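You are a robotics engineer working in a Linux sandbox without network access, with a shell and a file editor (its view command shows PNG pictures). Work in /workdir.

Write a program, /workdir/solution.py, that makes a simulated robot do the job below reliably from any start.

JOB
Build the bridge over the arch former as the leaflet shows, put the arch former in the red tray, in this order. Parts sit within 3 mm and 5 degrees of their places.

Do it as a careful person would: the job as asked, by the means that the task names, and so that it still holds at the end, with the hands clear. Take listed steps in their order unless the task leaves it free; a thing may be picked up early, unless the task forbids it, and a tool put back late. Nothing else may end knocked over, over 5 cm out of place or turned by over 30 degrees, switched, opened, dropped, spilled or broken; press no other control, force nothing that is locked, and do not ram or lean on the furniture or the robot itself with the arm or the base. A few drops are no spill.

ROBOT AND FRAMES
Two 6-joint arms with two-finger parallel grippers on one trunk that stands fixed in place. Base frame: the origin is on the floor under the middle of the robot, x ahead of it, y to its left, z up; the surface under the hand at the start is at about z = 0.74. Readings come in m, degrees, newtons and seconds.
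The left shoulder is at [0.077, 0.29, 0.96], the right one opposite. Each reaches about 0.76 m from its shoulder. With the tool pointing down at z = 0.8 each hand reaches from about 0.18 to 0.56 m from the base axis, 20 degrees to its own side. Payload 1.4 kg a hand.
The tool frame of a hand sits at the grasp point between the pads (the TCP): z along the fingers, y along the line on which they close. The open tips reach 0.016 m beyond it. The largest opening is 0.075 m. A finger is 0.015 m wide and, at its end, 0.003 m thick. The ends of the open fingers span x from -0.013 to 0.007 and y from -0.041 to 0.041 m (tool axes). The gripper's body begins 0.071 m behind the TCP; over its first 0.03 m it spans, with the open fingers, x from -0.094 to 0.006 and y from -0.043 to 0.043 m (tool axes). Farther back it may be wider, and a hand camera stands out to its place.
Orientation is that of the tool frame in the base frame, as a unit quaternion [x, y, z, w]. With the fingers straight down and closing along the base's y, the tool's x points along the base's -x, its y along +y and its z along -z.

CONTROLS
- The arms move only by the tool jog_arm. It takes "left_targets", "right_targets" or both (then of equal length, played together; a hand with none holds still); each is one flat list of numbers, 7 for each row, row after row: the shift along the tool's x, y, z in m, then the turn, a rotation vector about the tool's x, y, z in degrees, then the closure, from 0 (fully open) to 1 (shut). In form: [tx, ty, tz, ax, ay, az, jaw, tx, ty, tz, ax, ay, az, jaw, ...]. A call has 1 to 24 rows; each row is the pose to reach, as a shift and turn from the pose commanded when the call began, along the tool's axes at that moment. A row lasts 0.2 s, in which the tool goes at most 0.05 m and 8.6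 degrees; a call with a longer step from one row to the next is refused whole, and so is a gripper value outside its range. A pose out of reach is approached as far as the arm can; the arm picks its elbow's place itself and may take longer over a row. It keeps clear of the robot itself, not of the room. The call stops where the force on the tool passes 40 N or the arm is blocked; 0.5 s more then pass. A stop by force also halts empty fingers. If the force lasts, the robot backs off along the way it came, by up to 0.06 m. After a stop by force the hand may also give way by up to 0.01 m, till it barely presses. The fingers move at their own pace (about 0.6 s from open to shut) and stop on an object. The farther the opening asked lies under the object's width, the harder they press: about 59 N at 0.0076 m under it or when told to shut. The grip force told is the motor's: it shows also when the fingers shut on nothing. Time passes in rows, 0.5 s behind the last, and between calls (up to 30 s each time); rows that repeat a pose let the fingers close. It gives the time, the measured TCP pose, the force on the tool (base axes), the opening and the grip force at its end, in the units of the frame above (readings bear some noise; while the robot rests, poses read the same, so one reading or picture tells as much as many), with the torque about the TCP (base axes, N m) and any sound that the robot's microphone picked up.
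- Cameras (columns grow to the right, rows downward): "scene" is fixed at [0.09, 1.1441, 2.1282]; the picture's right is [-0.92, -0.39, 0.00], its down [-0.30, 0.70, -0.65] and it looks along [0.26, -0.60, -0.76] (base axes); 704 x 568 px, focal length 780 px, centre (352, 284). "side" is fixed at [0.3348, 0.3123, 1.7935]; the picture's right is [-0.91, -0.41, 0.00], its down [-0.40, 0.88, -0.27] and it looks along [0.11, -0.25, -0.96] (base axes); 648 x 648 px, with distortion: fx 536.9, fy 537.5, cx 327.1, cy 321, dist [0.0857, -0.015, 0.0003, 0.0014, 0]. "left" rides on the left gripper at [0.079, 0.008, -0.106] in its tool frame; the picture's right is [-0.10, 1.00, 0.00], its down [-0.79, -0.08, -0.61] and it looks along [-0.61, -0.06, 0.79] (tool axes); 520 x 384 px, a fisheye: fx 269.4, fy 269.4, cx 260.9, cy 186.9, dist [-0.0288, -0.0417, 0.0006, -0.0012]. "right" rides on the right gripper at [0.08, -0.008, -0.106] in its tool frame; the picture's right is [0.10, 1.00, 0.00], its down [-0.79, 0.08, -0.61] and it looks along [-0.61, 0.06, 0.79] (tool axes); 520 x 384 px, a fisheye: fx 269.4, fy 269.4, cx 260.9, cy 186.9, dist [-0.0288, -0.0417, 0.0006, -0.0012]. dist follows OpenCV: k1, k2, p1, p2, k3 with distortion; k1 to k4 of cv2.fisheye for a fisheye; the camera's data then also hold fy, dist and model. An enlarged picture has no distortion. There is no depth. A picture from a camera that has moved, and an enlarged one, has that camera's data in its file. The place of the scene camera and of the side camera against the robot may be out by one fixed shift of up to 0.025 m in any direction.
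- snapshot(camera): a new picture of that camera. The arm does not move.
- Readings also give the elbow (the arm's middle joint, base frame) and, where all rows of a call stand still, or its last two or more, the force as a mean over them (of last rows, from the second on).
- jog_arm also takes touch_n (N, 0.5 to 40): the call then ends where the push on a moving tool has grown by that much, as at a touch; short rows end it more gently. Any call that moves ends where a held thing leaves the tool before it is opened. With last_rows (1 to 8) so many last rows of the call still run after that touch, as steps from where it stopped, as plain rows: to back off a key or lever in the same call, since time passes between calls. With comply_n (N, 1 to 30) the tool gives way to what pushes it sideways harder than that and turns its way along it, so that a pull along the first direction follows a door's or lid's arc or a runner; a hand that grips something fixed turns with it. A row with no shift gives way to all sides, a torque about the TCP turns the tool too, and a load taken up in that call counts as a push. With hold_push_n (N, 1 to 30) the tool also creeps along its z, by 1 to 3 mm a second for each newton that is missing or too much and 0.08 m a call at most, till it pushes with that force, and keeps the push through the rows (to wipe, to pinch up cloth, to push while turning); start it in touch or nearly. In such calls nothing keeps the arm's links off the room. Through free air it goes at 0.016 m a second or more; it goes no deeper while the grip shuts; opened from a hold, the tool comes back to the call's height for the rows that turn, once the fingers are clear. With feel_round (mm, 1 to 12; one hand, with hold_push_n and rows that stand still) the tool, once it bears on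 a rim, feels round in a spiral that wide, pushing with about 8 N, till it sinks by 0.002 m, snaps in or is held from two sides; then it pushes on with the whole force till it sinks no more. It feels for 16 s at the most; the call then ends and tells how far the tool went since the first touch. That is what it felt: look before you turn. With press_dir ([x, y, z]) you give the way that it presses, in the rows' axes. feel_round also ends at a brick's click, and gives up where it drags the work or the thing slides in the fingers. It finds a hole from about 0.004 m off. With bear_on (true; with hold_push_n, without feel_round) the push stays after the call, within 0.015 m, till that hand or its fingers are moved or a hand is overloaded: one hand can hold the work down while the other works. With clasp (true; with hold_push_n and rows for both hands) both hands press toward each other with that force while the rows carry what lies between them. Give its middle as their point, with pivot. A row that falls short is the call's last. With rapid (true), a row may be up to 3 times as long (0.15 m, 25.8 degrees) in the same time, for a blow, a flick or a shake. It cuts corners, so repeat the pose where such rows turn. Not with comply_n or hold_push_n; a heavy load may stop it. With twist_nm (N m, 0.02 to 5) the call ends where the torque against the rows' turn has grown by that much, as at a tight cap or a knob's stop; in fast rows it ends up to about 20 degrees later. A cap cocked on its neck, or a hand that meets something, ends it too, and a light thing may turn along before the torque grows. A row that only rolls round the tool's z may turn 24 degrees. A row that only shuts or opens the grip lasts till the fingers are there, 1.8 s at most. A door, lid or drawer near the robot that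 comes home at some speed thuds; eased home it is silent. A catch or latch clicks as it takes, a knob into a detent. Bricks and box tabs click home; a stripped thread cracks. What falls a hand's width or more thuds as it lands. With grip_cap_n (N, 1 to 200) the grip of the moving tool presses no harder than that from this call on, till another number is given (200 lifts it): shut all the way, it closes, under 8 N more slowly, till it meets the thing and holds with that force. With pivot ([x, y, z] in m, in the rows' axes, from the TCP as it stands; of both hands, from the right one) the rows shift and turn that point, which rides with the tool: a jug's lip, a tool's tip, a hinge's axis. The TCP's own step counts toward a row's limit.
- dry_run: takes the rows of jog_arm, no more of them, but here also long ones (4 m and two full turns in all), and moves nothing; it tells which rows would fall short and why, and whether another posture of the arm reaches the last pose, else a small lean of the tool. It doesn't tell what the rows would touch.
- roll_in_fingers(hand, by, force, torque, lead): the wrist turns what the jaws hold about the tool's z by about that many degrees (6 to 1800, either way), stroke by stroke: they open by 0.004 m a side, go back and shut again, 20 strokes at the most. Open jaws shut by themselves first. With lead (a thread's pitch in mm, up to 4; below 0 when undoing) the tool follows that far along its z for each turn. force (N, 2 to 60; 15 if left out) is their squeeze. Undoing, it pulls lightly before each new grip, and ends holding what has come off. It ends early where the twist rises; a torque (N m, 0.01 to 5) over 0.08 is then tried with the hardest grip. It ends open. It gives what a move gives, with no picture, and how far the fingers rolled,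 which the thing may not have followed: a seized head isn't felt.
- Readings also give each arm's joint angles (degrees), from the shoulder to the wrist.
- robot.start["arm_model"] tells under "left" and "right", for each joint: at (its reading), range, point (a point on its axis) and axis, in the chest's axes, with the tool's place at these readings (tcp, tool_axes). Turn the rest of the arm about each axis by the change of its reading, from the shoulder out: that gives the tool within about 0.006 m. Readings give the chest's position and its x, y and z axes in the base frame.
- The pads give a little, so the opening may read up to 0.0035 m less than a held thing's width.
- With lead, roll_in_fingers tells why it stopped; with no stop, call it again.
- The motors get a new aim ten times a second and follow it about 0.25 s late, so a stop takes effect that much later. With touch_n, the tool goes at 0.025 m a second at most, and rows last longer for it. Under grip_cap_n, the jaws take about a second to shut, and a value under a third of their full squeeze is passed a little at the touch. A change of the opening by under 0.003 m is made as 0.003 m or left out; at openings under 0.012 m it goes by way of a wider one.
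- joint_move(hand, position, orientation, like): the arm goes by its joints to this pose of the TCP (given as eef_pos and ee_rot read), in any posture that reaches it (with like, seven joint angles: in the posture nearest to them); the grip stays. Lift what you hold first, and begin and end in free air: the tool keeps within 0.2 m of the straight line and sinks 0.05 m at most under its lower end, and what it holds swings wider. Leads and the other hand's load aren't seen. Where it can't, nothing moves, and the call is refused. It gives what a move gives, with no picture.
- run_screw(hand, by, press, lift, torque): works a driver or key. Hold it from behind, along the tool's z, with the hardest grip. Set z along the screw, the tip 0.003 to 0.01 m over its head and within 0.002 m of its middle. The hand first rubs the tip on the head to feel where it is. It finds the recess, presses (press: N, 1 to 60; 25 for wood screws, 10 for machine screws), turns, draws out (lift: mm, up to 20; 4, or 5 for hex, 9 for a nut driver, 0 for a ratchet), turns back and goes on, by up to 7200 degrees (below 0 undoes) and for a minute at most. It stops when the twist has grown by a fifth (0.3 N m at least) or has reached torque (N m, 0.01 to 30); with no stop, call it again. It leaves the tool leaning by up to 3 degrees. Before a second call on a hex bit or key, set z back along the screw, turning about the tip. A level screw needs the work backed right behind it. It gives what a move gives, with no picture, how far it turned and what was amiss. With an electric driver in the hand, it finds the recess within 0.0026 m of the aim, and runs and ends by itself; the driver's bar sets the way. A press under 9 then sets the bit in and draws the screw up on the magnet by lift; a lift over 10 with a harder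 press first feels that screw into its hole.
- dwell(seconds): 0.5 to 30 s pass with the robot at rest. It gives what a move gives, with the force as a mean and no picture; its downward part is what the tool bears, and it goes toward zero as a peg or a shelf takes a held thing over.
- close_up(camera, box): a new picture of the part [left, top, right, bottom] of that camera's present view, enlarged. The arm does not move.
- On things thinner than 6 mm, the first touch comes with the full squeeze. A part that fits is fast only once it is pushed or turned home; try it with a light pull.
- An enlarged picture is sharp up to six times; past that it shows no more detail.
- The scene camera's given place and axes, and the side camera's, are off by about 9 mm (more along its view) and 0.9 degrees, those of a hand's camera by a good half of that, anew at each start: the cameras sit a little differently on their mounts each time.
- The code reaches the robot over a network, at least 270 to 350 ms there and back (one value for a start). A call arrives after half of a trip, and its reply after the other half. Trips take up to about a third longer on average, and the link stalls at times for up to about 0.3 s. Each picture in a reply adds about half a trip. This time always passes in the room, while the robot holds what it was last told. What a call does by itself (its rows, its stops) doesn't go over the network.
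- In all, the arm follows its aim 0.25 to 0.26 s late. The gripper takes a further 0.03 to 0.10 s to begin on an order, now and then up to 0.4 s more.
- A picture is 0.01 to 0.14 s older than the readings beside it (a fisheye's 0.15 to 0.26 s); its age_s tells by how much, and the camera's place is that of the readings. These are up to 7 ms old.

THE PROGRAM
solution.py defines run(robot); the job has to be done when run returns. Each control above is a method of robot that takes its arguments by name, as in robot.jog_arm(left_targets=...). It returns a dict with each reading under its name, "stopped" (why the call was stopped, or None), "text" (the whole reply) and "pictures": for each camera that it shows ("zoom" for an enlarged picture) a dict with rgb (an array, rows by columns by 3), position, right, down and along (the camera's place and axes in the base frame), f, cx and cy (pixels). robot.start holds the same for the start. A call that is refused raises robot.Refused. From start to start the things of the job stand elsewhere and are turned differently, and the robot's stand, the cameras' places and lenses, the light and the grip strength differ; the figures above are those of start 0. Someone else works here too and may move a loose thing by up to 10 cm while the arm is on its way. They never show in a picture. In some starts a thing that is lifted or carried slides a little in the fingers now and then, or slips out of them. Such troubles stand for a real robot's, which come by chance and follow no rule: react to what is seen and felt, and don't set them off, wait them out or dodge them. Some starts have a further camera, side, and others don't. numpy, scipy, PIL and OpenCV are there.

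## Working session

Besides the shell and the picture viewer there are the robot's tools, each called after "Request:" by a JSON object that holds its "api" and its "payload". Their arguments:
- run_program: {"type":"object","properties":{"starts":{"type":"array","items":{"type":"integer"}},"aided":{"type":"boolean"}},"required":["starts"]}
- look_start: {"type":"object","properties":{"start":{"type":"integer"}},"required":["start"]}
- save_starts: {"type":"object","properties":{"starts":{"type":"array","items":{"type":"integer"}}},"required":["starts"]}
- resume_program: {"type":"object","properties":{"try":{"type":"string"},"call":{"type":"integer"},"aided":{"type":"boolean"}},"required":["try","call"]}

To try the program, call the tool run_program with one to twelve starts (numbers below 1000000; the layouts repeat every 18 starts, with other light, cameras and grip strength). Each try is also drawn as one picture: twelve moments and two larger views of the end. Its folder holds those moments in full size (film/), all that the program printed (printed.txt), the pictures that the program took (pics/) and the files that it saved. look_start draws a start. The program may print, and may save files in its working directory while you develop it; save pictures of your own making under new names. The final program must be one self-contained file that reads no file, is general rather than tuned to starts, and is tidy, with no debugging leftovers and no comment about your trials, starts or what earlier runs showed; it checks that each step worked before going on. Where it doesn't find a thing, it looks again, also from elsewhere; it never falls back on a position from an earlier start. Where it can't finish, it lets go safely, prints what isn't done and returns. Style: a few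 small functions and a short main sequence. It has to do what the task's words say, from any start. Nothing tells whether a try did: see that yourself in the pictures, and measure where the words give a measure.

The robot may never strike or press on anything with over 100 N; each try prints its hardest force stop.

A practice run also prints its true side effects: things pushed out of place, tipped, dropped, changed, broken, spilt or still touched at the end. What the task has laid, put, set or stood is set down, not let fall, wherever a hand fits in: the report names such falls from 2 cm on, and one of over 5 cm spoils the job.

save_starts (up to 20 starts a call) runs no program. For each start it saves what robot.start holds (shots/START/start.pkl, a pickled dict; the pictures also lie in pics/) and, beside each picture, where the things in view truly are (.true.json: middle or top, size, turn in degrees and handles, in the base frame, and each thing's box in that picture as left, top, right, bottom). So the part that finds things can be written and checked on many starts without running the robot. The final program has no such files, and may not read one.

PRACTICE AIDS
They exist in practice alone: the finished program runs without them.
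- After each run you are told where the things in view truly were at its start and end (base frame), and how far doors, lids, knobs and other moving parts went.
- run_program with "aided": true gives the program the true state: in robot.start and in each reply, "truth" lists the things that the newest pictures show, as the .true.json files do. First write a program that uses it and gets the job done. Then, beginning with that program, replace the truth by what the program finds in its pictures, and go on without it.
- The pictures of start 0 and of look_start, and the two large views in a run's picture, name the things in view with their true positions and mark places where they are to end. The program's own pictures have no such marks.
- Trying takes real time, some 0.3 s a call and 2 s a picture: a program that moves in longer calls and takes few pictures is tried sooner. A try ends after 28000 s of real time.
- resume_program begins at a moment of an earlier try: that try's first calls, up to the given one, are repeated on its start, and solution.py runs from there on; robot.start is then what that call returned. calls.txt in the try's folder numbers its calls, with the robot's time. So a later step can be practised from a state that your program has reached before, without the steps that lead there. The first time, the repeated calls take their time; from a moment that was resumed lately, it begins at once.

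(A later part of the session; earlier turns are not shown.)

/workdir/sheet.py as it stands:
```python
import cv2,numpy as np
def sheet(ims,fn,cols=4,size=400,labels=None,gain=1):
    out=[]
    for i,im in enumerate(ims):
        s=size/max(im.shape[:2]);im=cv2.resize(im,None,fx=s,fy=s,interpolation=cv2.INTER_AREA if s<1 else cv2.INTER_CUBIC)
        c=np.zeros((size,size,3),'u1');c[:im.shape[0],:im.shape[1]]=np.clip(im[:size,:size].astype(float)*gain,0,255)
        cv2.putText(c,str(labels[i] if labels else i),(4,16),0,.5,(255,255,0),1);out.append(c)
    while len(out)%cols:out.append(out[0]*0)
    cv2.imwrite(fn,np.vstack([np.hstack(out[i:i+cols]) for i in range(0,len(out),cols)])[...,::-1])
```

```bash
cd /workdir && ls && wc -l src/*.py && cat exp.py && cat lib.py && cat main_run.py
```

```text
__pycache__
cells
col1.py
det.py
dev0.py
e1.py
e2.py
e3.py
exp.py
fing1.py
fing2.py
fits.py
k3.py
kcal.pkl
kcal.py
kcal2.py
kin0.py
lagfit.py
lay.py
lg.sh
lib.py
main_run.py
meas1.py
meas2.py
meas3.py
meas4.py
mock.py
mont.py
old
pics
q1.py
q2.py
q3.py
resume.json
runs
seeded_run.py
sheet.py
shots
solution.py
src
start0
survey_collect.py
t1.py
t2.py
t3.py
t4.py
t5.py
v0.py
v1.py
views
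vis0.py
  140 src/a_geom.py
   93 src/b_shapes.py
  120 src/c_vision.py
  255 src/d_arm.py
  179 src/f_plan.py
   72 src/g_cell.py
  132 src/h_hands.py
  199 src/i_find.py
  411 src/j_job.py
 1601 total
import glob as _g
for _f in sorted(_g.glob('/workdir/src/[a-z]_*.py')): exec(compile(open(_f).read(),_f,'exec'))
import pickle,time,json,os,sys,builtins,traceback
from sheet import sheet
from lib import layout,draw
np.set_printoptions(precision=2,suppress=True,linewidth=200)
PL={0:(585,50),1:(535,50),2:(535,-200),3:(535,50),4:(535,50),5:(635,0),6:(635,50),7:(635,0),8:(585,-50),9:(485,0),10:(535,0),11:(585,-50),12:(535,-50),13:(585,-50),14:(585,-50),15:(585,50),16:(535,100),17:(535,0)}
START=int(os.getcwd().split('start')[-1].split('_')[0]) if 'start' in os.getcwd() else 0
_log=open('log.txt','w') if 'runs' in os.getcwd() else sys.stdout
LIMIT=900
class Done(BaseException):pass
def records(d):
    f=open(d+'/rec.pkl','rb')
    while True:
        try:yield pickle.load(f)
        except EOFError:return
class Replay:
    class Refused(Exception):pass
    def __init__(s,run,upto=10**9):
        global START
        s.d=_g.glob(f'/workdir/runs/{run}*')[0];s.it=records(s.d);s.start=next(s.it)[2];s.z=iter(sorted(_g.glob(s.d+'/pics/*zoom.png'),key=lambda f:int(os.path.basename(f).split('_')[0])));s.left=upto
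        START=int(s.d.split('start')[-1])
    def __getattr__(s,n):
        def f(**k):
            s.left-=1;m,k0,r=next(s.it,(None,)*3);s.asked=(n,k)
            if m!=n or s.left<0:raise Done(f'{n} asked, {m} recorded')
            if 'zoom' in r['pictures']:r['pictures']['zoom']['rgb']=cv2.imread(next(s.z))[...,::-1]
            return r
        return f
class Spy:
    def __init__(s,robot):s.r=robot;s.start=robot.start;s.last=None;s.Refused=robot.Refused;s.n=0;s.t=0;s.truth=None;s.t0=time.time();s.rec=None if isinstance(robot,Replay) else open('rec.pkl','wb');s.keep('start',{},robot.start)
    def keep(s,n,k,r):
        if s.rec:pickle.dump((n,k,{**r,'pictures':{c:{a:b for a,b in p.items() if a!='rgb'} for c,p in r.get('pictures',{}).items()}}),s.rec);s.rec.flush()
    def __getattr__(s,n):
        def f(**k):
            s.last=getattr(s.r,n)(**k);s.n+=1;s.keep(n,k,s.last);s.t=s.last.get('time_s',s.t)
            if s.last.get('pictures') and s.last.get('truth'):s.truth=s.last['truth']['things'] if isinstance(s.last['truth'],dict) else s.last['truth']
            if s.n>LIMIT:raise Done('too many calls')
            if s.last['stopped'] or 'out of reach' in s.last['text']:trace('STOP',[l for l in s.last['text'].split('\n') if not l.startswith(('left_','right_','chest'))])
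            return s.last
        return f
spy=None;N=[0];LAST={};FITS='fits' if 'runs' in os.getcwd() else '/workdir/runs/replay/fits'
def trace(*a):
    if a[0]=='MOVE':a+=(f'real {time.time()-spy.t0:.0f} cpu {time.process_time():.0f} sim {spy.t:.0f}',)
    builtins.print(f'[{spy.n if spy else 0}]',*a,file=_log,flush=True)
def note(tag,part,fit):
    os.makedirs(FITS,exist_ok=True);N[0]+=1;LAST[N[0]]=fit;LAST.pop(N[0]-12,0)
    im=draw(fit.view,[(fit.shape,fit.T)],fit.blockers);cv2.putText(im,f'{N[0]} {tag} {part.kind} {fit.score:.2f}',(5,im.shape[0]-8),0,.7,(255,255,0),2)
    cv2.imwrite(f'{FITS}/{N[0]:03d}.jpg',im[...,::-1])
    trace(f'   #{N[0]}',tag,part.kind,f'{fit.score:.2f}',fit.count,between(fit.guess,fit.T))
def label(p):return p.kind[:4]+(str(p.site.rank) if p.site else '')
def keep(cell):
    if 'runs' not in os.getcwd():return
    os.makedirs('snaps',exist_ok=True);P=cell.parts
    A=[{**{k:v for k,v in a.__dict__.items() if k not in('robot','part','lens')},'lens':{k:v for k,v in a.lens.items() if k!='rgb'}} for a in cell.arms]
    pickle.dump((A,cell.plate.T,[(p.kind,p.T,p.site and p.site.rank,p.touch_ups) for p in P]),open(f'snaps/{spy.n}.pkl','wb'))
def restored(robot,f):
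    global spy
    A,P,parts=pickle.load(open(f,'rb'));c=Cell.__new__(Cell);c.arms=[];c.plate=Part('plate',P);c.parts=[]
    if robot:spy=Spy(robot);spy.n=int(os.path.basename(f)[:-4])
    for d in A:a=Arm.__new__(Arm);a.__dict__.update(d);a.robot=spy;a.part=None;c.arms.append(a)
    for k,T,r,n in parts:p=Part(k,T);p.site=None if r is None else SITES[r];p.touch_ups=n;c.parts.append(p)
    return c
BBOX={'former':(-32.3,0,30.3),'abutment':(0,0,23.8),'stone':(0,0,13.2),'keystone':(0,0,13.2),'pier':(0,0,32.2),'deck':(0,0,9.3),'lamp':(0,0,30.5)}
def truth(cell,things=None):
    things=things or spy.truth
    if not things:return
    P=shift(PL[START%18][0]-5,PL[START%18][1],756);o=[]
    for t in things:
        if 'centre' not in t or KIND.get(t['name'],'tray')=='tray':continue
        k=KIND[t['name']];d,s=min(((np.array(t['centre'])*1000-apply(P@s.T,np.array(BBOX[k])*MM)*1000,s) for s in SITES if s.kind==k),key=lambda e:np.linalg.norm(e[0]))
        if np.linalg.norm(d)<30:o.append((s.rank,f"{k[0]}{s.rank}({d[0]:.0f},{d[1]:.1f},{d[2]:.1f} y{t['yaw']:.0f} t{t['tilt']:.0f})"))
    trace('TRUTH',*[x for _,x in sorted(o)])
def describe(m):
    T=m.goal@m.grasp
    return f"{m.arm.name} {m.part.kind} w{m.width:.0f} twist {m.twist} from {m.part.T[:2,3]*1000} to {m.goal[:3,3]*1000} last={m.last} tilt {np.degrees(np.arcsin(abs(m.goal[2,0]))):.0f} lean {'u' if T[2,0]>0 else 'd'}{np.degrees(np.arccos(-T[2,2])):.0f}"
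def seeded(robot):
    global spy
    spy=Spy(robot);cell=Cell(spy)
    P=shift(*PL[START%18],756)@shift(-5)
    for a in cell.arms:park(cell,a)
    for a in cell.arms:
        for w in(75,45):
            a.grip(w);sh=finger_outline(a.width)
            v=a.look(apply(a.tool,box((-40,6),(-45,45),(-25,16))*MM));v.T=a.mount
            f=Fit(sh,np.eye(4),v,(np.sqrt(a.covariance[15,15])+.3,.5));a.learn_mount(f);trace('finger',round(f.score,2),a.errors[15:])
        a.grip(75)
        for i,(dx,dy,z,lean,yaw,roll) in enumerate([(-130,0,180,15,0,0),(-110,30,160,25,-40,0),(-70,-20,150,20,-60,30),(-110,0,150,40,-20,-15),(-80,60,160,20,70,10)]):
            for back in range(0,200,10):
                T=P@shift(dx-back,dy*a.side,z)@turn(X,-a.side*roll)@turn(Y,-lean)@turn(Z,-a.side*yaw)@DOWN
                if a.room(T)>8:break
            a.follow([a.joints(T)])
            v=a.look(apply(P,box((-95,45),(-150,150),[0])*MM))
            f=Fit(SHAPES['plate'],P,v,(20,4) if i==0 else (6,1.5),a.blockers());trace('plate',round(f.score,2),f.count,between(P,f.T))
            if f.score>.5:a.learn_landmark(P,f)
        trace(a.errors);park(cell,a)
    cell.plate=Part('plate',P);cell.parts=[Part(k,T) for k,T,_ in layout(START)]
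    return cell
def started(robot):
    global spy
    spy=Spy(robot);cell=Cell(spy)
    for a in cell.arms:calibrate(cell,a)
    survey(cell)
    b=np.mean([a.errors[:3] for a in cell.arms],0);b[2]=0;L=layout(START);o=[]
    for p in cell.parts:
        d,g=min((apart(T@S,moved(p.T,-b)) for k,T,_ in L if k==p.kind for S in symmetries(k)),key=lambda e:e[0]+e[1]);o.append(f'{p.kind[:4]} {d:.0f}/{g:.0f}')
    trace('SURVEY plate',(cell.plate.T[:2,3]/MM-b[:2]).round(),'trim',*[a.trim(a.errors).round() for a in cell.arms],*o)
    pickle.dump(([a.errors for a in cell.arms],cell.plate.T,[(p.kind,p.T) for p in cell.parts]),open(f'/workdir/cells/{START%18}.pkl','wb'))
    return cell
# dev: loads the src modules into this namespace
import glob as _g
for _f in sorted(_g.glob('/workdir/src/[a-z]_*.py')): exec(compile(open(_f).read(),_f,'exec'))
import pickle,time,json,os,sys
from sheet import sheet
np.set_printoptions(precision=2,suppress=True,linewidth=200)
def draw(v,items,blockers=(),gain=1.3):
    im=np.clip(v.image*gain,0,255).astype('u1')
    for sh,T in items:
        for p in edge_points(sh,T,v,list(blockers),6)[0]:cv2.circle(im,(int(round(p[0]*8)),int(round(p[1]*8))),7,(0,255,255),-1,cv2.LINE_AA,3)
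    return im
KIND={'abutment block':'abutment','arch stone':'stone','keystone':'keystone','bridge pier':'pier','road deck':'deck','model lamp post':'lamp','arch former':'former','red tray':'tray'}
def true_T(t):
    k=KIND[t['name']];c=np.array(t['centre'])
    if k=='former': return pose([c[0],c[1],c[2]-.0305])@turn(Z,t['yaw']+90)@shift(32)
    return pose([c[0],c[1],t['foot_top_z'][0]])@turn(Z,t['yaw']-(0 if k=='tray' else 90))
def layout(s):
    T={}
    for f in _g.glob(f'/workdir/shots/{s%18}/pics/*.true.json'):
        for t in json.load(open(f))['things']:
            if 'centre' in t: T[(t['name'],tuple(t['centre']))]=t
    return [(KIND[k[0]],true_T(T[k]),T[k]) for k in sorted(T)]
import sys;sys.path.insert(0,'/workdir')
import exp
from exp import *
def run(robot):
    try:
        R=json.load(open('/workdir/resume.json')).get(str(START)) if robot.start.get('time_s',0)>1 else None
        cell=restored(robot,'/workdir/runs/'+R) if R else started(robot)
        do_job(cell)
        trace('END',[label(p) for p in misfits(cell)],f'real {time.time()-exp.spy.t0:.0f} cpu {time.process_time():.0f}')
        for cam in ('scene',):
            exp.spy.snapshot(camera=cam);truth(cell)
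    except (Exception,Done): trace('CRASH',traceback.format_exc())
```

```bash
cd /workdir && cat src/a_geom.py src/b_shapes.py
```

```text
import collections
import functools
import itertools

import cv2
import numpy as np
from scipy import ndimage
from scipy.spatial import ConvexHull
from scipy.spatial.transform import Rotation

MM = 0.001
DEG = np.pi / 180
X, Y, Z = np.eye(3)
TABLE_Z, PLATE_Z = 0.74, 0.756


class Trouble(Exception):
    """A step did not work out; the text says what was seen or felt."""


# ---------------------------------------------------------------- poses: 4 x 4 matrices, single or stacked

def pose(p=(0, 0, 0), rotation=np.eye(3)):
    T = np.zeros(np.broadcast_shapes(np.shape(p)[:-1], np.shape(rotation)[:-2]) + (4, 4))
    T[..., :3, :3], T[..., :3, 3], T[..., 3, 3] = rotation, p, 1
    return T


def shift(x=0.0, y=0.0, z=0.0):
    """A shift given in mm."""
    return pose(np.stack(np.broadcast_arrays(x, y, z), -1) * MM)


def turn(axis, degrees):
    a = np.asarray(degrees, float)[..., None, None] * DEG
    K = np.array([[0, -axis[2], axis[1]], [axis[2], 0, -axis[0]], [-axis[1], axis[0], 0]])
    return pose(rotation=np.eye(3) + np.sin(a) * K + (1 - np.cos(a)) * (K @ K))


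def inv(T):
    R = np.swapaxes(T[..., :3, :3], -1, -2)
    return pose(-(R @ T[..., :3, 3:])[..., 0], R)


def apply(T, points):
    return np.asarray(points) @ np.swapaxes(T[..., :3, :3], -1, -2) + (T[:3, 3] if T.ndim == 2 else T[:, None, :3, 3])


def moved(T, step):
    """T shifted by step[:3] (mm) and turned about its own origin by step[3:] (degrees), in the outer frame's axes."""
    step = np.asarray(step, float)
    spin = Rotation.from_rotvec(step[..., 3:] * DEG).as_matrix() if step.shape[-1] > 3 else np.eye(3)
    return pose(T[..., :3, 3] + step[..., :3] * MM, spin @ T[..., :3, :3])


def pivoted(T, point, axis, degrees):
    """T turned about a point, both given in the outer frame."""
    return pose(point) @ turn(axis, degrees) @ pose(-point) @ T


def between(A, B):
    """The step that takes A to B."""
    spin = Rotation.from_matrix(B[..., :3, :3] @ np.swapaxes(A[..., :3, :3], -1, -2))
    return np.concatenate([(B[..., :3, 3] - A[..., :3, 3]) / MM, spin.as_rotvec() / DEG], -1)


def apart(A, B):
    """Distance in mm and angle in degrees between two poses."""
    step = between(A, B)
    return np.linalg.norm(step[..., :3], axis=-1), np.linalg.norm(step[..., 3:], axis=-1)


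def unit(v):
    return v / np.maximum(np.linalg.norm(v, axis=-1, keepdims=True), 1e-12)


# ---------------------------------------------------------------- bodies made of convex solids

def box(x, y, z):
    return np.array(list(itertools.product(x, y, z)), float)


def prism(length, outline):
    """An outline in (y, z), drawn out along x."""
    return np.array([(x, y, z) for x in (-length / 2, length / 2) for y, z in outline], float)


def lathe(outline, x=0.0, y=0.0, sides=16):
    """An outline in (radius, z), turned about an upright axis."""
    angles = np.arange(sides) * 2 * np.pi / sides
    return np.array([(x + r * np.cos(a), y + r * np.sin(a), z) for r, z in outline for a in angles])


class Body:
    """Convex solids as their corners and face planes; the counts tell how many belong to each solid."""

    def __init__(self, corners, planes, corner_counts, plane_counts):
        self.corners, self.planes = corners, planes
        self.corner_counts, self.plane_counts = list(corner_counts), list(plane_counts)
        self.first_corner = np.cumsum([0] + self.corner_counts[:-1])
        self.first_plane = np.cumsum([0] + self.plane_counts[:-1])

    @staticmethod
    def of(*solids):
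        """From corner lists in mm."""
        planes = [np.unique(ConvexHull(solid * MM).equations.round(7), axis=0) for solid in solids]
        return Body(np.vstack(solids) * MM, np.vstack(planes), map(len, solids), map(len, planes))

    @staticmethod
    def joined(bodies):
        return Body(np.vstack([b.corners for b in bodies]), np.vstack([b.planes for b in bodies]),
                    sum((b.corner_counts for b in bodies), []), sum((b.plane_counts for b in bodies), []))

    def at(self, T):
        return Body(apply(T, self.corners), self.planes @ inv(T), self.corner_counts, self.plane_counts)

    def solids(self):
        return np.split(self.corners, self.first_corner[1:])

    def heights(self, points):
        return points @ self.planes[:, :3].T + self.planes[:, 3]

    def gaps(self, other):
        """Clearance in mm from each of the other's solids, along the best face normal; below zero where they overlap."""
        def beyond(a, b):
            lowest = np.minimum.reduceat(a.heights(b.corners), b.first_corner, axis=0)
            return np.maximum.reduceat(lowest, a.first_plane, axis=1)
        return np.maximum(beyond(self, other), beyond(other, self).T).min(1) / MM

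    def gap(self, other):
        return self.gaps(other).min()

    def hides(self, points, eye):
        """Which of the points cannot be seen from the eye."""
        a, b = self.heights(points) + 0.15 * MM, self.heights(eye) + 0.15 * MM
        with np.errstate(divide="ignore", invalid="ignore"):
            t = a / (a - b)
        enter = np.maximum.reduceat(np.where(a > b, t, 0), self.first_plane, axis=1).clip(0)
        leave = np.minimum.reduceat(np.where(a < b, t, 1), self.first_plane, axis=1).clip(None, 1)
        return (enter < leave).any(1)


class Shape:
    """A thing's solids as (colour, corners in mm), with their edges and with the lines that show on them."""

    def __init__(self, solids, lines=(), bevel=0.0):
        self.solids, self.lines = [(colour, corners * MM) for colour, corners in solids], lines
        self.body = Body.of(*(corners for _, corners in solids))
        self.bevel, self.middle = bevel * MM, (self.solids[0][1].min(0) + self.solids[0][1].max(0)) / 2
        edges = [(a * MM, b * MM, 0 * Z, 0 * Z, colour) for colour, (a, b) in lines]
        for colour, corners in self.solids:
            hull = ConvexHull(corners)
            normal = hull.equations[:, :3]
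            for face, side in itertools.product(range(len(normal)), range(3)):
                other = hull.neighbors[face, side]
                if other > face and normal[face] @ normal[other] < 0.9995:
                    edges.append((*corners[np.delete(hull.simplices[face], side)], normal[face], normal[other], colour))
        self.start, self.end, self.left, self.right, self.colour = map(np.array, zip(*edges))
        self.smooth = (self.left * self.right).sum(1) > 0.9


# ---------------------------------------------------------------- the kit, in mm: x across the bridge, y along it, z up

def peg(x, y, z, height):
    return "tan", lathe([(3, z), (3, z + height - 3), (1.5, z + height)], x, y)


def loop(colour, points):
    points = np.array(points, float)
    return [(colour, pair) for pair in zip(points, np.roll(points, 1, axis=0))]


def rectangle(x, y, z):
    return box(x, y, [z])[[0, 1, 3, 2]]


FACETS = np.linspace(-62.7, 62.7, 8) * DEG
WEDGE = prism(44, [(-11.37, 0), (11.37, 0), (15.68, 26.38), (-15.68, 26.38)])
SHAPES = {
    "plate": Shape([("green", box((-95, 45), (-150, 150), (-16, 0))), ("tan", box((21.5, 28.3), (-40, 40), (0, 5)))],
                   [line for s in (1, -1) for line in loop("green", rectangle((-22.45, 22.45), (66.2 * s, 132.55 * s), 0))]
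                   + [("green", box((-95, 43), [64 * s], [0])) for s in (1, -1)]),
    "former": Shape([("orange", prism(40, [(-65.7, 0), (65.7, 0), *zip(74 * np.sin(FACETS), 74 * np.cos(FACETS) - 12.6)])),
                     ("orange", box((-85, -20), (-11, 11), (1, 25)))]),
    "abutment": Shape([("grey", prism(44, [(-32.7, 0), (32.7, 0), (32.7, 39.2), (-9.2, 39.2), (-32.7, 27.3)])),
                       peg(11, 17.85, 39.2, 8.3), peg(-11, 17.85, 39.2, 8.3)]),
    "stone": Shape([("tan", WEDGE)]),
    "keystone": Shape([("red", WEDGE)]),
    "pier": Shape([("tan", box((-22, 22), (-12.9, 12.9), (0, 55.6))), peg(0, 0, 55.6, 9)]),
    "deck": Shape([("slate", box((-25, 25), (-140, 140), (0, 8))), peg(0, 0, 8, 10.7)]
                  + [("tan", box((21 * s, 25 * s), (-140, 140), (8, 16))) for s in (1, -1)],
                  [line for s in (1, -1) for line in loop("slate", lathe([(3.9, 8)], 0, 117 * s, 12))]),
    "lamp": Shape([("bottle", lathe([(9.1, 0), (9.1, 11.7), (2.5, 16.2)])), ("bottle", lathe([(2.5, 16.2), (2.5, 44)])),
                   ("", lathe([(7.1, 44), (7.1, 55), (1.1, 61)]))]),
    "tray": Shape([("red", box((-95, 95), (-80, 80), (0, 4)))]
                  + [("red", box((-95, 95), (76 * s, 80 * s), (0, 25))) for s in (1, -1)]
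                  + [("red", box((91 * s, 95 * s), (-80, 80), (0, 25))) for s in (1, -1)]),
}
TABLE = Body.of(box((100, 1300), (-1000, 1000), (640, TABLE_Z / MM)))
LEAFLET = Body.of(box((180, 400), (-230, 230), (-16, 300)))


# ---------------------------------------------------------------- the hand, in the tool frame

def finger_solids(side, width):
    def section(z, back, thickness):
        inner = width / 2 - 0.14 + (16 - z) * 0.034
        return box((back, 6), (side * inner, side * (inner + thickness)), [z])
    sections = [section(16, -6.8, 3.2), section(-8, -26.6, 5.5), section(-28, -43.1, 13.7),
                np.vstack([section(-48, -90, 21), section(-66, -92, 23)])]
    return [np.vstack(pair) for pair in zip(sections, sections[1:])]


FINGERS = {side: Body.of(*finger_solids(side, 0)) for side in (1, -1)}
PALM = Body.of(box((-94, 8), (-50, 50), (-87, -56)), box((-94, -14), (-30, 30), (-102, -87)),
               box((-74, -14), (-30, 30), (-198, -102)))
CAMERA = Body.of(box((-14, 80), (-14, 14), (-124, -106)),
                 apply(turn(Y, -37.6), box((-15, 15), (-24, 24), (-15, 15))) + [86.5, 0, -115.5])
WRIST = Body.of(box((-35, 97), (-35, 35), (-32, 110)))


def fingers(widths):
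    return [FINGERS[side].at(shift(y=side * width / 2)) for side in (1, -1) for width in np.ravel(widths)]


def finger_outline(width):
    """The lines that bound the fingers in the hand camera's picture."""
    lines = []
    for side in (1, -1):
        tip, middle = finger_solids(side, width)[:2]
        path = [middle[7], tip[7], tip[3], tip[2], tip[0], middle[4]]
        lines += [("", pair) for pair in zip(path, path[1:])]
    return Shape([("", box((-94, -74), (-15, 15), (-102, -87)))], lines)
```

```bash
cd /workdir && cat src/c_vision.py src/d_arm.py
```

```text
# ---------------------------------------------------------------- pictures

class View:
    """A pinhole picture, taken from the camera pose T."""

    def __init__(self, picture, T):
        self.image = picture["rgb"].astype(np.float32)
        self.f, self.centre, self.T = picture["f"], np.array([picture["cx"], picture["cy"]]), T
        self.size = np.array(self.image.shape[1::-1])

    def project(self, points):
        """Pixels and depths."""
        c = apply(inv(self.T), points)
        depth = np.maximum(c[..., 2:], MM)
        return c[..., :2] / depth * self.f + self.centre, depth[..., 0]


def edge_points(shape, T, view, blockers, spacing=5):
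    """Points along the visible edges of a shape: their pixels, the pixels' normals, and how a step of T moves them."""
    eye = view.T[:3, 3]
    sight = apply(inv(T), eye) - shape.start
    left, right = (sight * shape.left).sum(1) >= 0, (sight * shape.right).sum(1) >= 0
    edges = np.flatnonzero(np.where(shape.smooth, left ^ right, left | right))
    span = shape.end - shape.start
    reach = np.maximum(np.linalg.norm(sight - span / 2, axis=1), 0.08)
    count = np.maximum(np.linalg.norm(span, axis=1) / reach * view.f / spacing, 1).astype(int)[edges]
    edge = np.repeat(edges, count)
    local = shape.start[edge] + span[edge] * np.concatenate([(np.arange(n) + 0.5) / n for n in count])[:, None]
    points = apply(T, local)
    pixels, depth = view.project(points)
    keep = np.flatnonzero((pixels > 4).all(1) & (pixels < view.size - 5).all(1) & (depth > 0.03))
    keep = keep[~Body.joined([shape.body.at(T), *blockers]).hides(points[keep], eye)]
    edge, points, pixels, depth = edge[keep], points[keep], pixels[keep], depth[keep]

    across = unit(np.cross(span[edge] @ T[:3, :3].T, points - eye))
    faces = (shape.left[edge] + shape.right[edge]) @ T[:3, :3].T
    across *= np.where((across * faces).sum(1) < 0, -1, 1)[:, None]
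    flat = across @ view.T[:3, :2]
    gain = view.f / depth / np.maximum(np.linalg.norm(flat, axis=1), 0.1)
    outline = (left ^ right)[edge]
    rounding = shape.bevel * ((across * faces).sum(1) / (1 + (shape.left * shape.right).sum(1)[edge]) - 1) * outline
    normals = unit(flat)
    pixels = pixels - normals * (rounding * gain)[:, None]
    slopes = np.hstack([across * MM, np.cross(points - T[:3, 3], across) * DEG]) * gain[:, None]
    return pixels, normals, slopes, edge, outline


def edge_strengths(view, pixels, normals, reach):
    """How clearly an edge shows at each whole-pixel offset along the normals."""
    offsets = np.arange(-reach - 2, reach + 3)
    tangents = normals[:, ::-1] * [1, -1]
    grid = (pixels[:, None, None] + normals[:, None, None] * offsets[:, None, None]
            + tangents[:, None, None] * np.linspace(-3, 3, 5)[:, None]).astype(np.float32)
    profile = cv2.remap(view.image, grid.reshape(len(pixels), -1, 2), None, cv2.INTER_LINEAR, borderMode=cv2.BORDER_REPLICATE)
    profile = profile.reshape(len(pixels), len(offsets), 5, 3).mean(2)
    return np.linalg.norm(ndimage.gaussian_filter1d(profile, 1.1, axis=1, order=1), axis=2)[:, 2:-2]


def crests(strength):
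    """Weights from 0 to 1 at the maxima of the edge strengths, and the maxima's exact offsets."""
    a, b, c = strength[:, :-2], strength[:, 1:-1], strength[:, 2:]
    offsets = np.arange(b.shape[1]) - b.shape[1] // 2 + np.clip(0.5 * (a - c) / np.minimum(a - 2 * b + c, -1e-6), -1, 1)
    return ((b >= a) & (b > c)) * b * b / (b * b + 9), offsets


class Fit:
    """Where a shape's edges lie best on those of a picture, starting from a guess that is good to `spread` (mm, degrees)."""

    ALIKE = 8                    # about so many neighbouring points err alike, and so count as one

    def __init__(self, shape, guess, view, spread, blockers=()):
        self.shape, self.guess, self.view, self.blockers = shape, guess, view, blockers
        self.spread = np.resize(np.repeat(spread, 3) if len(spread) == 2 else spread, 6).astype(float)
        self.T, self.score, self.information, self.count = guess, 0.0, np.zeros((6, 6)), 0
        for reach, trials in ((None, 40), (8, 8), (4, 1), (4, 1)):
            if not self.improve(reach, trials):
                break

    def improve(self, reach, trials):
        pixels, normals, slopes, edge, outline = edge_points(self.shape, self.T, self.view, self.blockers)
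        self.count = len(pixels)
        if self.count < 15:
            self.score = 0.0
            return False
        play = np.sqrt(((slopes * self.spread) ** 2).sum(1)).mean()
        reach = reach or int(np.clip(2.5 * play, 6, 60))
        weights, offsets = crests(edge_strengths(self.view, pixels, normals, reach))
        best = np.argsort(-weights, axis=1)[:, :max(2, reach // 4)]
        weights, offsets = np.take_along_axis(weights, best, 1), np.take_along_axis(offsets, best, 1)
        prior, drift = np.diag(self.spread ** -2), between(self.guess, self.T)

        def support(steps, blur):
            misses = offsets - (steps @ slopes.T)[..., None]
            near = weights / (1 + (misses / blur) ** 2) ** 2
            return near, 0.5 * near.max(-1).sum(-1) - 0.5 * (((steps + drift) / self.spread) ** 2).sum(-1)

        steps = np.random.default_rng(0).normal(size=(10 * trials, 6)) * self.spread * min(1, 0.4 * reach / play)
        steps[0] = 0
        if trials > 1:
            steps = steps[np.r_[0, np.argsort(-support(steps, reach / 4)[1])[:trials // 3]]]
        steps = steps[:trials]
        for blur in np.geomspace(reach / 3, 1.2, 7):
            near = support(steps, blur)[0]
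            share = near.max(-1) / blur ** 2 / (self.ALIKE if trials == 1 else 1)
            goal = (near ** 2 * offsets).sum(-1) / np.maximum((near ** 2).sum(-1), 1e-12)
            information = np.einsum("tn,ni,nj->tij", share, slopes, slopes, optimize=True)
            steps = np.linalg.solve(information + prior, ((share * goal) @ slopes - prior @ drift)[..., None])[..., 0]
        near, merit = support(steps, 1.5)
        winner = merit.argmax()
        self.T, self.information = moved(self.T, steps[winner]), information[winner]
        self.score = float(near[winner].max(-1).mean())
        return True


def best_fit(shape, guess, view, spread, blockers=(), widenings=(1, 2.5, 5)):
    """Tries ever wider spreads; a wider one has to fit clearly better."""
    fits = [Fit(shape, guess, view, np.multiply(spread, factor), blockers) for factor in widenings]
    return fits[np.argmax([fit.score - rank * (0.03 + 4 / (fit.count + 1)) for rank, fit in enumerate(fits)])]


# ---------------------------------------------------------------- the arms

LIMITS = np.array([[-100, 64], [-88, 118], [31, 175], [-88, 88], [2, 178], [-118, 118]])
UPPER_ARM, FOREARM, FOREARM_BEND = 264, np.hypot(245, 60), np.degrees(np.arctan2(60, 245))
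DOWN = turn(Y, 180)              # fingers down, camera towards the robot
HAND = DOWN @ shift(44, 0, 166.3)
AHEAD = np.array([0.0, 30, 97, 53, 90, 0])
OPEN = 75.0


def frames(side, q):
    """The six joints' frames and the tool's, for joint angles in degrees."""
    q = np.moveaxis(q, -1, 0)
    links = [shift(60, 300 * side, 960) @ turn(Z, -side * q[0]), shift(20) @ turn(Y, q[1]),
             shift(z=UPPER_ARM) @ turn(Y, q[2] - 90), shift(245, 0, 60) @ turn(Y, q[3] - 90),
             shift(z=-74) @ turn(X, side * (q[4] - 90)), turn(Z, side * q[5]), HAND]
    return list(itertools.accumulate(links, np.matmul))


def joint_angles(side, T):
    """The joint angles for tool poses, and how many mm these stay short of full stretch."""
    T = T @ inv(HAND)
    x, y, z = np.moveaxis(T[..., :3, 3] / MM - [60, 300 * side, 960], -1, 0)
    heading = np.arctan2(y, x) / DEG
    M = turn(Z, -heading) @ T
    pitch, roll, spin = np.arctan2(M[..., 0, 2], M[..., 2, 2]), np.arcsin(-M[..., 1, 2].clip(-1, 1)), np.arctan2(M[..., 1, 0], M[..., 1, 1])
    out, up = np.hypot(x, y) - 20 + 74 * np.sin(pitch), z + 74 * np.cos(pitch)
    stretch = np.hypot(out, up)
    bend = np.arccos(((stretch ** 2 - UPPER_ARM ** 2 - FOREARM ** 2) / (2 * UPPER_ARM * FOREARM)).clip(-1, 1))
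    shoulder = (np.arctan2(out, up) - np.arctan2(FOREARM * np.sin(bend), UPPER_ARM + FOREARM * np.cos(bend))) / DEG
    elbow = bend / DEG + FOREARM_BEND
    q = np.stack([-side * heading, shoulder, elbow, pitch / DEG + 180 - shoulder - elbow,
                  side * roll / DEG + 90, side * spin / DEG], -1)
    return q, UPPER_ARM + FOREARM - stretch


def levers(side, q):
    """The joints' places and axes, and the tool's place."""
    F = np.stack(frames(side, q), -3)
    axes = F[..., :6, :3, :3] @ np.array([-side * Z, Y, Y, Y, side * X, side * Z])[..., None]
    return F[..., :6, :3, 3], axes[..., 0], F[..., 6:, :3, 3]


def weight_torques(side, q):
    """Roughly what the arm's own weight puts on each joint, in N m."""
    at, axes, tool = levers(side, q)
    centres = np.concatenate([(at[..., 1:3, :] + at[..., 2:4, :]) / 2, at[..., 4:5, :], 0.6 * at[..., 4:5, :] + 0.4 * tool], -2)
    weights = np.array([12, 10, 8, 7]) * (np.arange(6)[:, None] <= [1, 2, 3, 5])
    return (np.cross(Z, weights @ centres - weights.sum(1)[:, None] * at) * axes).sum(-1)


def joint_step(side, q, step):
    """The change of the joint angles that, to first order, shifts the tool by a step in mm."""
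    at, axes, tool = levers(side, q)
    J = np.concatenate([np.cross(axes, tool - at), axes], -1)
    return np.linalg.solve(J @ np.swapaxes(J, -1, -2) + 1e-4 * np.eye(6), J[..., :3] @ step[..., None] * MM)[..., 0] / DEG


def picture_pose(picture):
    u, _, v = np.linalg.svd(np.array([picture["right"], picture["down"], picture["along"]]).T)
    return pose(picture["position"], u @ v)


class Arm:
    """One arm. It learns how far its tool and camera truly lie from the readings, and is steered in true poses."""

    # The errors: shift of the base (mm), joint offsets (degrees), joint sag (degrees per N m), step of the camera on its mount.
    BASE, OFFSET, SAG, MOUNT = slice(0, 3), slice(3, 9), slice(9, 15), slice(15, 21)
    USUAL = np.r_[[0] * 9, 0, 0.05, 0.1, 0.5, 0.5, 0, [0] * 6]
    DOUBT = np.array([40, 40, 2, 1.5, 1.5, 1.5, 4, 4, 4, 0.01, 0.1, 0.15, 0.3, 0.4, 0.1, 6, 6, 6, 0.7, 0.7, 0.7])
    DRIFT = np.r_[[0.3] * 3, [0.03] * 6, [0] * 12]

    def __init__(self, robot, name):
        self.robot, self.name, self.side = robot, name, 1 if name == "left" else -1
        self.errors, self.covariance = self.USUAL.copy(), np.diag(self.DOUBT ** 2)
        self.lens = robot.start["pictures"][name]
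        self.part, self.held = None, None            # what it holds, and that part's pose in the tool frame
        self.failed = []                             # tool poses at which a grasp went wrong
        self.take(robot.dwell(seconds=0.5))
        self.aim, self.opening = self.read, OPEN
        self.given_mount = inv(self.read) @ picture_pose(robot.snapshot(camera=name)["pictures"][name])

    def take(self, reply):
        self.read = pose(reply[self.name + "_eef_pos"], Rotation.from_quat(reply[self.name + "_ee_rot"]).as_matrix())
        self.width = reply[self.name + "_grip_width"] / MM
        if self.part:
            self.part.T = self.tool @ self.held

    def bent(self, q, errors):
        return q + errors[..., self.OFFSET] + errors[..., self.SAG] * weight_torques(self.side, q)

    def trim(self, errors):
        """The shift in mm by which the joints make up for their offsets, so that the fingertips read true straight ahead."""
        return between(frames(self.side, self.bent(AHEAD, errors))[-1], frames(self.side, AHEAD)[-1])[..., :3]

    def true_pose(self, read, errors):
        q = joint_angles(self.side, read)[0]
        true = self.bent(q, errors)
        true += joint_step(self.side, true, self.trim(errors))
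        return moved(read @ inv(frames(self.side, q)[-1]) @ frames(self.side, true)[-1], errors[..., self.BASE])

    @property
    def tool(self):
        return self.true_pose(self.read, self.errors)

    @property
    def mount(self):
        return moved(self.given_mount, self.errors[self.MOUNT])

    def stretch(self, T):
        """For true poses: the joint readings but for the sag, the true joint angles, and the mm left to the end of reach.

        Near full stretch the elbow cannot make up the trim, and the force reading runs wild.
        """
        true, true_short = joint_angles(self.side, moved(T, -self.errors[self.BASE]))
        q, short = joint_angles(self.side, moved(T, -self.errors[self.BASE] - self.trim(self.errors)))
        outward = short - true_short
        least = np.maximum(6, abs(outward) / 2 + 1)
        spare = true_short - (2 * least - outward) ** 2 / (4 * least)
        true_short = true_short - np.minimum(spare, 0)
        short = (true_short + outward + np.sqrt(np.maximum(true_short * (true_short + 2 * outward), 0))) / 2
        elbow = FOREARM_BEND + 2 * np.arccos(1 - short / (UPPER_ARM + FOREARM)) / DEG
        q[..., 1:4] += (elbow - q[..., 2])[..., None] * [-0.49, 1, -0.51]
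        return q - self.errors[self.OFFSET], true, spare

    def room(self, T):
        """How many degrees or mm the true poses T leave to the joints' limits and to the end of reach."""
        *q, spare = self.stretch(T)
        inside = np.minimum(np.array(q) - LIMITS[:, 0] + [0, 0, 99, 0, 0, 0], LIMITS[:, 1] - np.array(q))
        return np.minimum(spare, inside.min((0, -1)) - 1)

    def effort(self, T, least=2):
        """How awkward it is to work at the true poses T; endless where they leave less than the least room."""
        room = np.minimum(self.room(T), self.room(shift(z=20) @ T) + 1)
        cost = 0.3 * np.clip(9 - room, 0, None) + 2 * (1 + T[:, 2, 2]) + 3 * np.clip(-T[:, 2, 0], 0, None) ** 2
        cost += 0.5 * np.clip(5 - self.trunk_room(T), 0, None)
        for failed in self.failed:
            cost += 8 * (abs(T - failed) < [0.3, 0.3, 0.3, 20 * MM]).all((1, 2))
        return np.where(room > least, cost, np.inf)

    def joints(self, T):
        """The joint readings that put the tool truly at T, or as near as they can."""
        aim = T
        for _ in range(3):
            q = self.stretch(aim)[0]
            q = np.clip(q - self.errors[self.SAG] * weight_torques(self.side, q), *LIMITS.T)
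            aim = moved(aim, between(self.true_pose(frames(self.side, q)[-1], self.errors), T)[..., :3].clip(-4, 4))
        return q

    def learn(self, predict, fit):
        """Kalman update of the errors from a fit; predict tells for given errors where its shape should have shown."""
        noise = np.linalg.inv(fit.information + np.eye(6) * 1e-4) + np.diag([0.2, 0.2, 0.2, 0.05, 0.05, 0.05]) ** 2
        errors, self.covariance = self.errors, self.covariance + np.diag(self.DRIFT ** 2)
        for _ in range(3):
            steps = between(fit.T, predict(errors + np.vstack([np.zeros(21), np.eye(21) * 0.01])))
            H = (steps[1:] - steps[0]).T / 0.01
            play = H[:, self.OFFSET] * 0.1
            gain = self.covariance @ H.T @ np.linalg.inv(H @ self.covariance @ H.T + noise + play @ play.T)
            errors = self.errors + gain @ (H @ (errors - self.errors) - steps[0])
        self.errors, self.covariance = errors, self.covariance - gain @ H @ self.covariance

    def learn_landmark(self, T, fit):
        read = self.read
        self.learn(lambda e: fit.view.T @ inv(self.true_pose(read, e) @ moved(self.given_mount, e[:, self.MOUNT])) @ T, fit)

    def learn_mount(self, fit):
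        self.learn(lambda e: fit.view.T @ inv(moved(self.given_mount, e[:, self.MOUNT])), fit)

    def body(self, T, width, load=()):
        """The hand at the pose T, with what it carries (bodies in the tool frame)."""
        pitch = frames(self.side, joint_angles(self.side, T)[0])[3] @ shift(z=-74)
        return Body.joined([Body.joined([*fingers(width), PALM, CAMERA, *load]).at(T), WRIST.at(pitch)])

    def trunk_room(self, T):
        """How many mm the hand's camera and its body stay beyond the zone round the trunk that the robot keeps free."""
        ahead = apply(T, np.array([[120, 0, -140], [-20, 0, -60]]) * MM)[..., 0] / MM - self.errors[0] - self.trim(self.errors)[0]
        return (ahead - [135, 240]).min(-1)

    def blockers(self):
        return [body.at(self.tool) for body in fingers(self.width) + [PALM]]

    def look(self, points, border=12):
        """An enlarged picture of the points."""
        lens = self.lens
        K = np.array([[lens["f"], 0, lens["cx"]], [0, lens["fy"], lens["cy"]], [0, 0, 1]])
        seen = apply(inv(self.tool @ self.mount), points)
        seen[:, 2] = np.maximum(seen[:, 2], MM)
        pixels = cv2.fisheye.projectPoints(seen[None], np.zeros(3), np.zeros(3), K, np.array(lens["dist"]))[0][0]
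        frame = np.array([lens["cx"], lens["cy"]]) + np.array([[-180], [180]])
        low, high = np.clip([pixels.min(0) - border, pixels.max(0) + border], *frame)
        half = max((high - low).max() / 2, 45)
        middle = np.clip((low + high) / 2, frame[0] + half, frame[1] - half)
        part = np.r_[middle - half, middle + half].round().astype(int).tolist()
        for _ in range(4):       # a picture lags behind its readings, so it only counts once the arm is at rest
            picture = self.robot.close_up(camera=self.name, box=part)["pictures"]["zoom"]
            before, self.read = self.read, picture_pose(picture) @ inv(self.given_mount)
            if max(apart(before, self.read) * np.array([1, 3])) < 0.8:
                break
            trace("restless", between(before, self.read))
        return View(picture, self.tool @ self.mount)

    def play(self, poses, openings, touching=False, **options):
        """Sends poses (as read) and openings (mm) as rows; gives the reason if the robot stopped.

        Rows count from the commanded pose, which the robot does not tell: `aim` tracks it, and in free air the readings correct it.
        """
        openings = np.broadcast_to(openings, len(poses))
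        for first in range(0, len(poses), 24):
            part = slice(first, first + 24)
            steps = between(np.eye(4), inv(self.aim) @ poses[part]) * [MM, MM, MM, 1, 1, 1]
            rows = np.column_stack([steps, np.clip(1 - openings[part] / OPEN, 0, 1)])
            reply = self.robot.jog_arm(**{self.name + "_targets": rows.ravel().tolist()}, **options)
            self.take(reply)
            self.aim, self.opening = poses[part][-1], openings[part][-1]
            if reply["stopped"] or "out of reach" in reply["text"]:
                self.aim = self.read
                return reply["stopped"] or "out of reach"
        lag = between(self.aim, self.read)
        if not touching:
            if max(abs(lag * [1, 1, 1, 3, 3, 3])) > 2:
                trace("LAG", lag, len(poses), joint_angles(self.side, self.aim)[0].round())
            self.aim = moved(self.aim, lag / 2)

    def follow(self, waypoints, pace=44.0, **options):
        """Goes by the joints through the waypoints (joint angles), at most `pace` mm a row, and eases in and out."""
        path = [joint_angles(self.side, self.aim)[0], *waypoints]
        fine = np.vstack([path[0]] + [np.linspace(a, b, 41)[1:] for a, b in zip(path, path[1:])])
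        T = frames(self.side, fine)[-1]
        distance, angle = apart(T[:-1], T[1:])
        rows = np.max([distance / pace, angle / min(7.5, pace / 2), abs(np.diff(fine, axis=0)).max(1) / min(8, pace)], 0)
        way = np.r_[0, np.cumsum(rows + 1e-6)]
        speed = np.minimum(np.arange(1, way[-1] + 4.5), np.arange(1, way[-1] + 4.5)[::-1] * 0.75 - 0.75).clip(0, 3)
        marks = np.cumsum(np.r_[speed, 0, 0]) / speed.sum() * way[-1]
        q = np.column_stack([np.interp(marks, way, joint) for joint in fine.T])
        return self.play(frames(self.side, q)[-1], self.opening, **options)

    def move(self, T, pace=10.0, **options):
        """Goes straight to the true pose T."""
        here = self.true_pose(self.aim, self.errors)
        return self.follow(self.joints(moved(here, np.outer(np.arange(1, 7) / 6, between(here, T)))), pace, **options)

    def settle(self, T, axes=(1, 1, 1)):
        """Goes to T and makes up, along the given axes, for what the joints' friction leaves it short."""
        for _ in range(3):
            self.move(T, pace=2.5, touching=True)
            lag = between(self.aim, self.read)[:3] * axes
            trace("  settle", lag)
            if np.linalg.norm(lag * [1, 1, 0.5]) < 0.6:
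                break
            self.aim = moved(self.aim, lag.clip(-2, 2))

    def grip(self, opening, rows=1, **options):
        return self.play(np.repeat(self.aim[None], rows, 0), np.linspace(self.opening, opening, rows + 1)[1:], **options)
```

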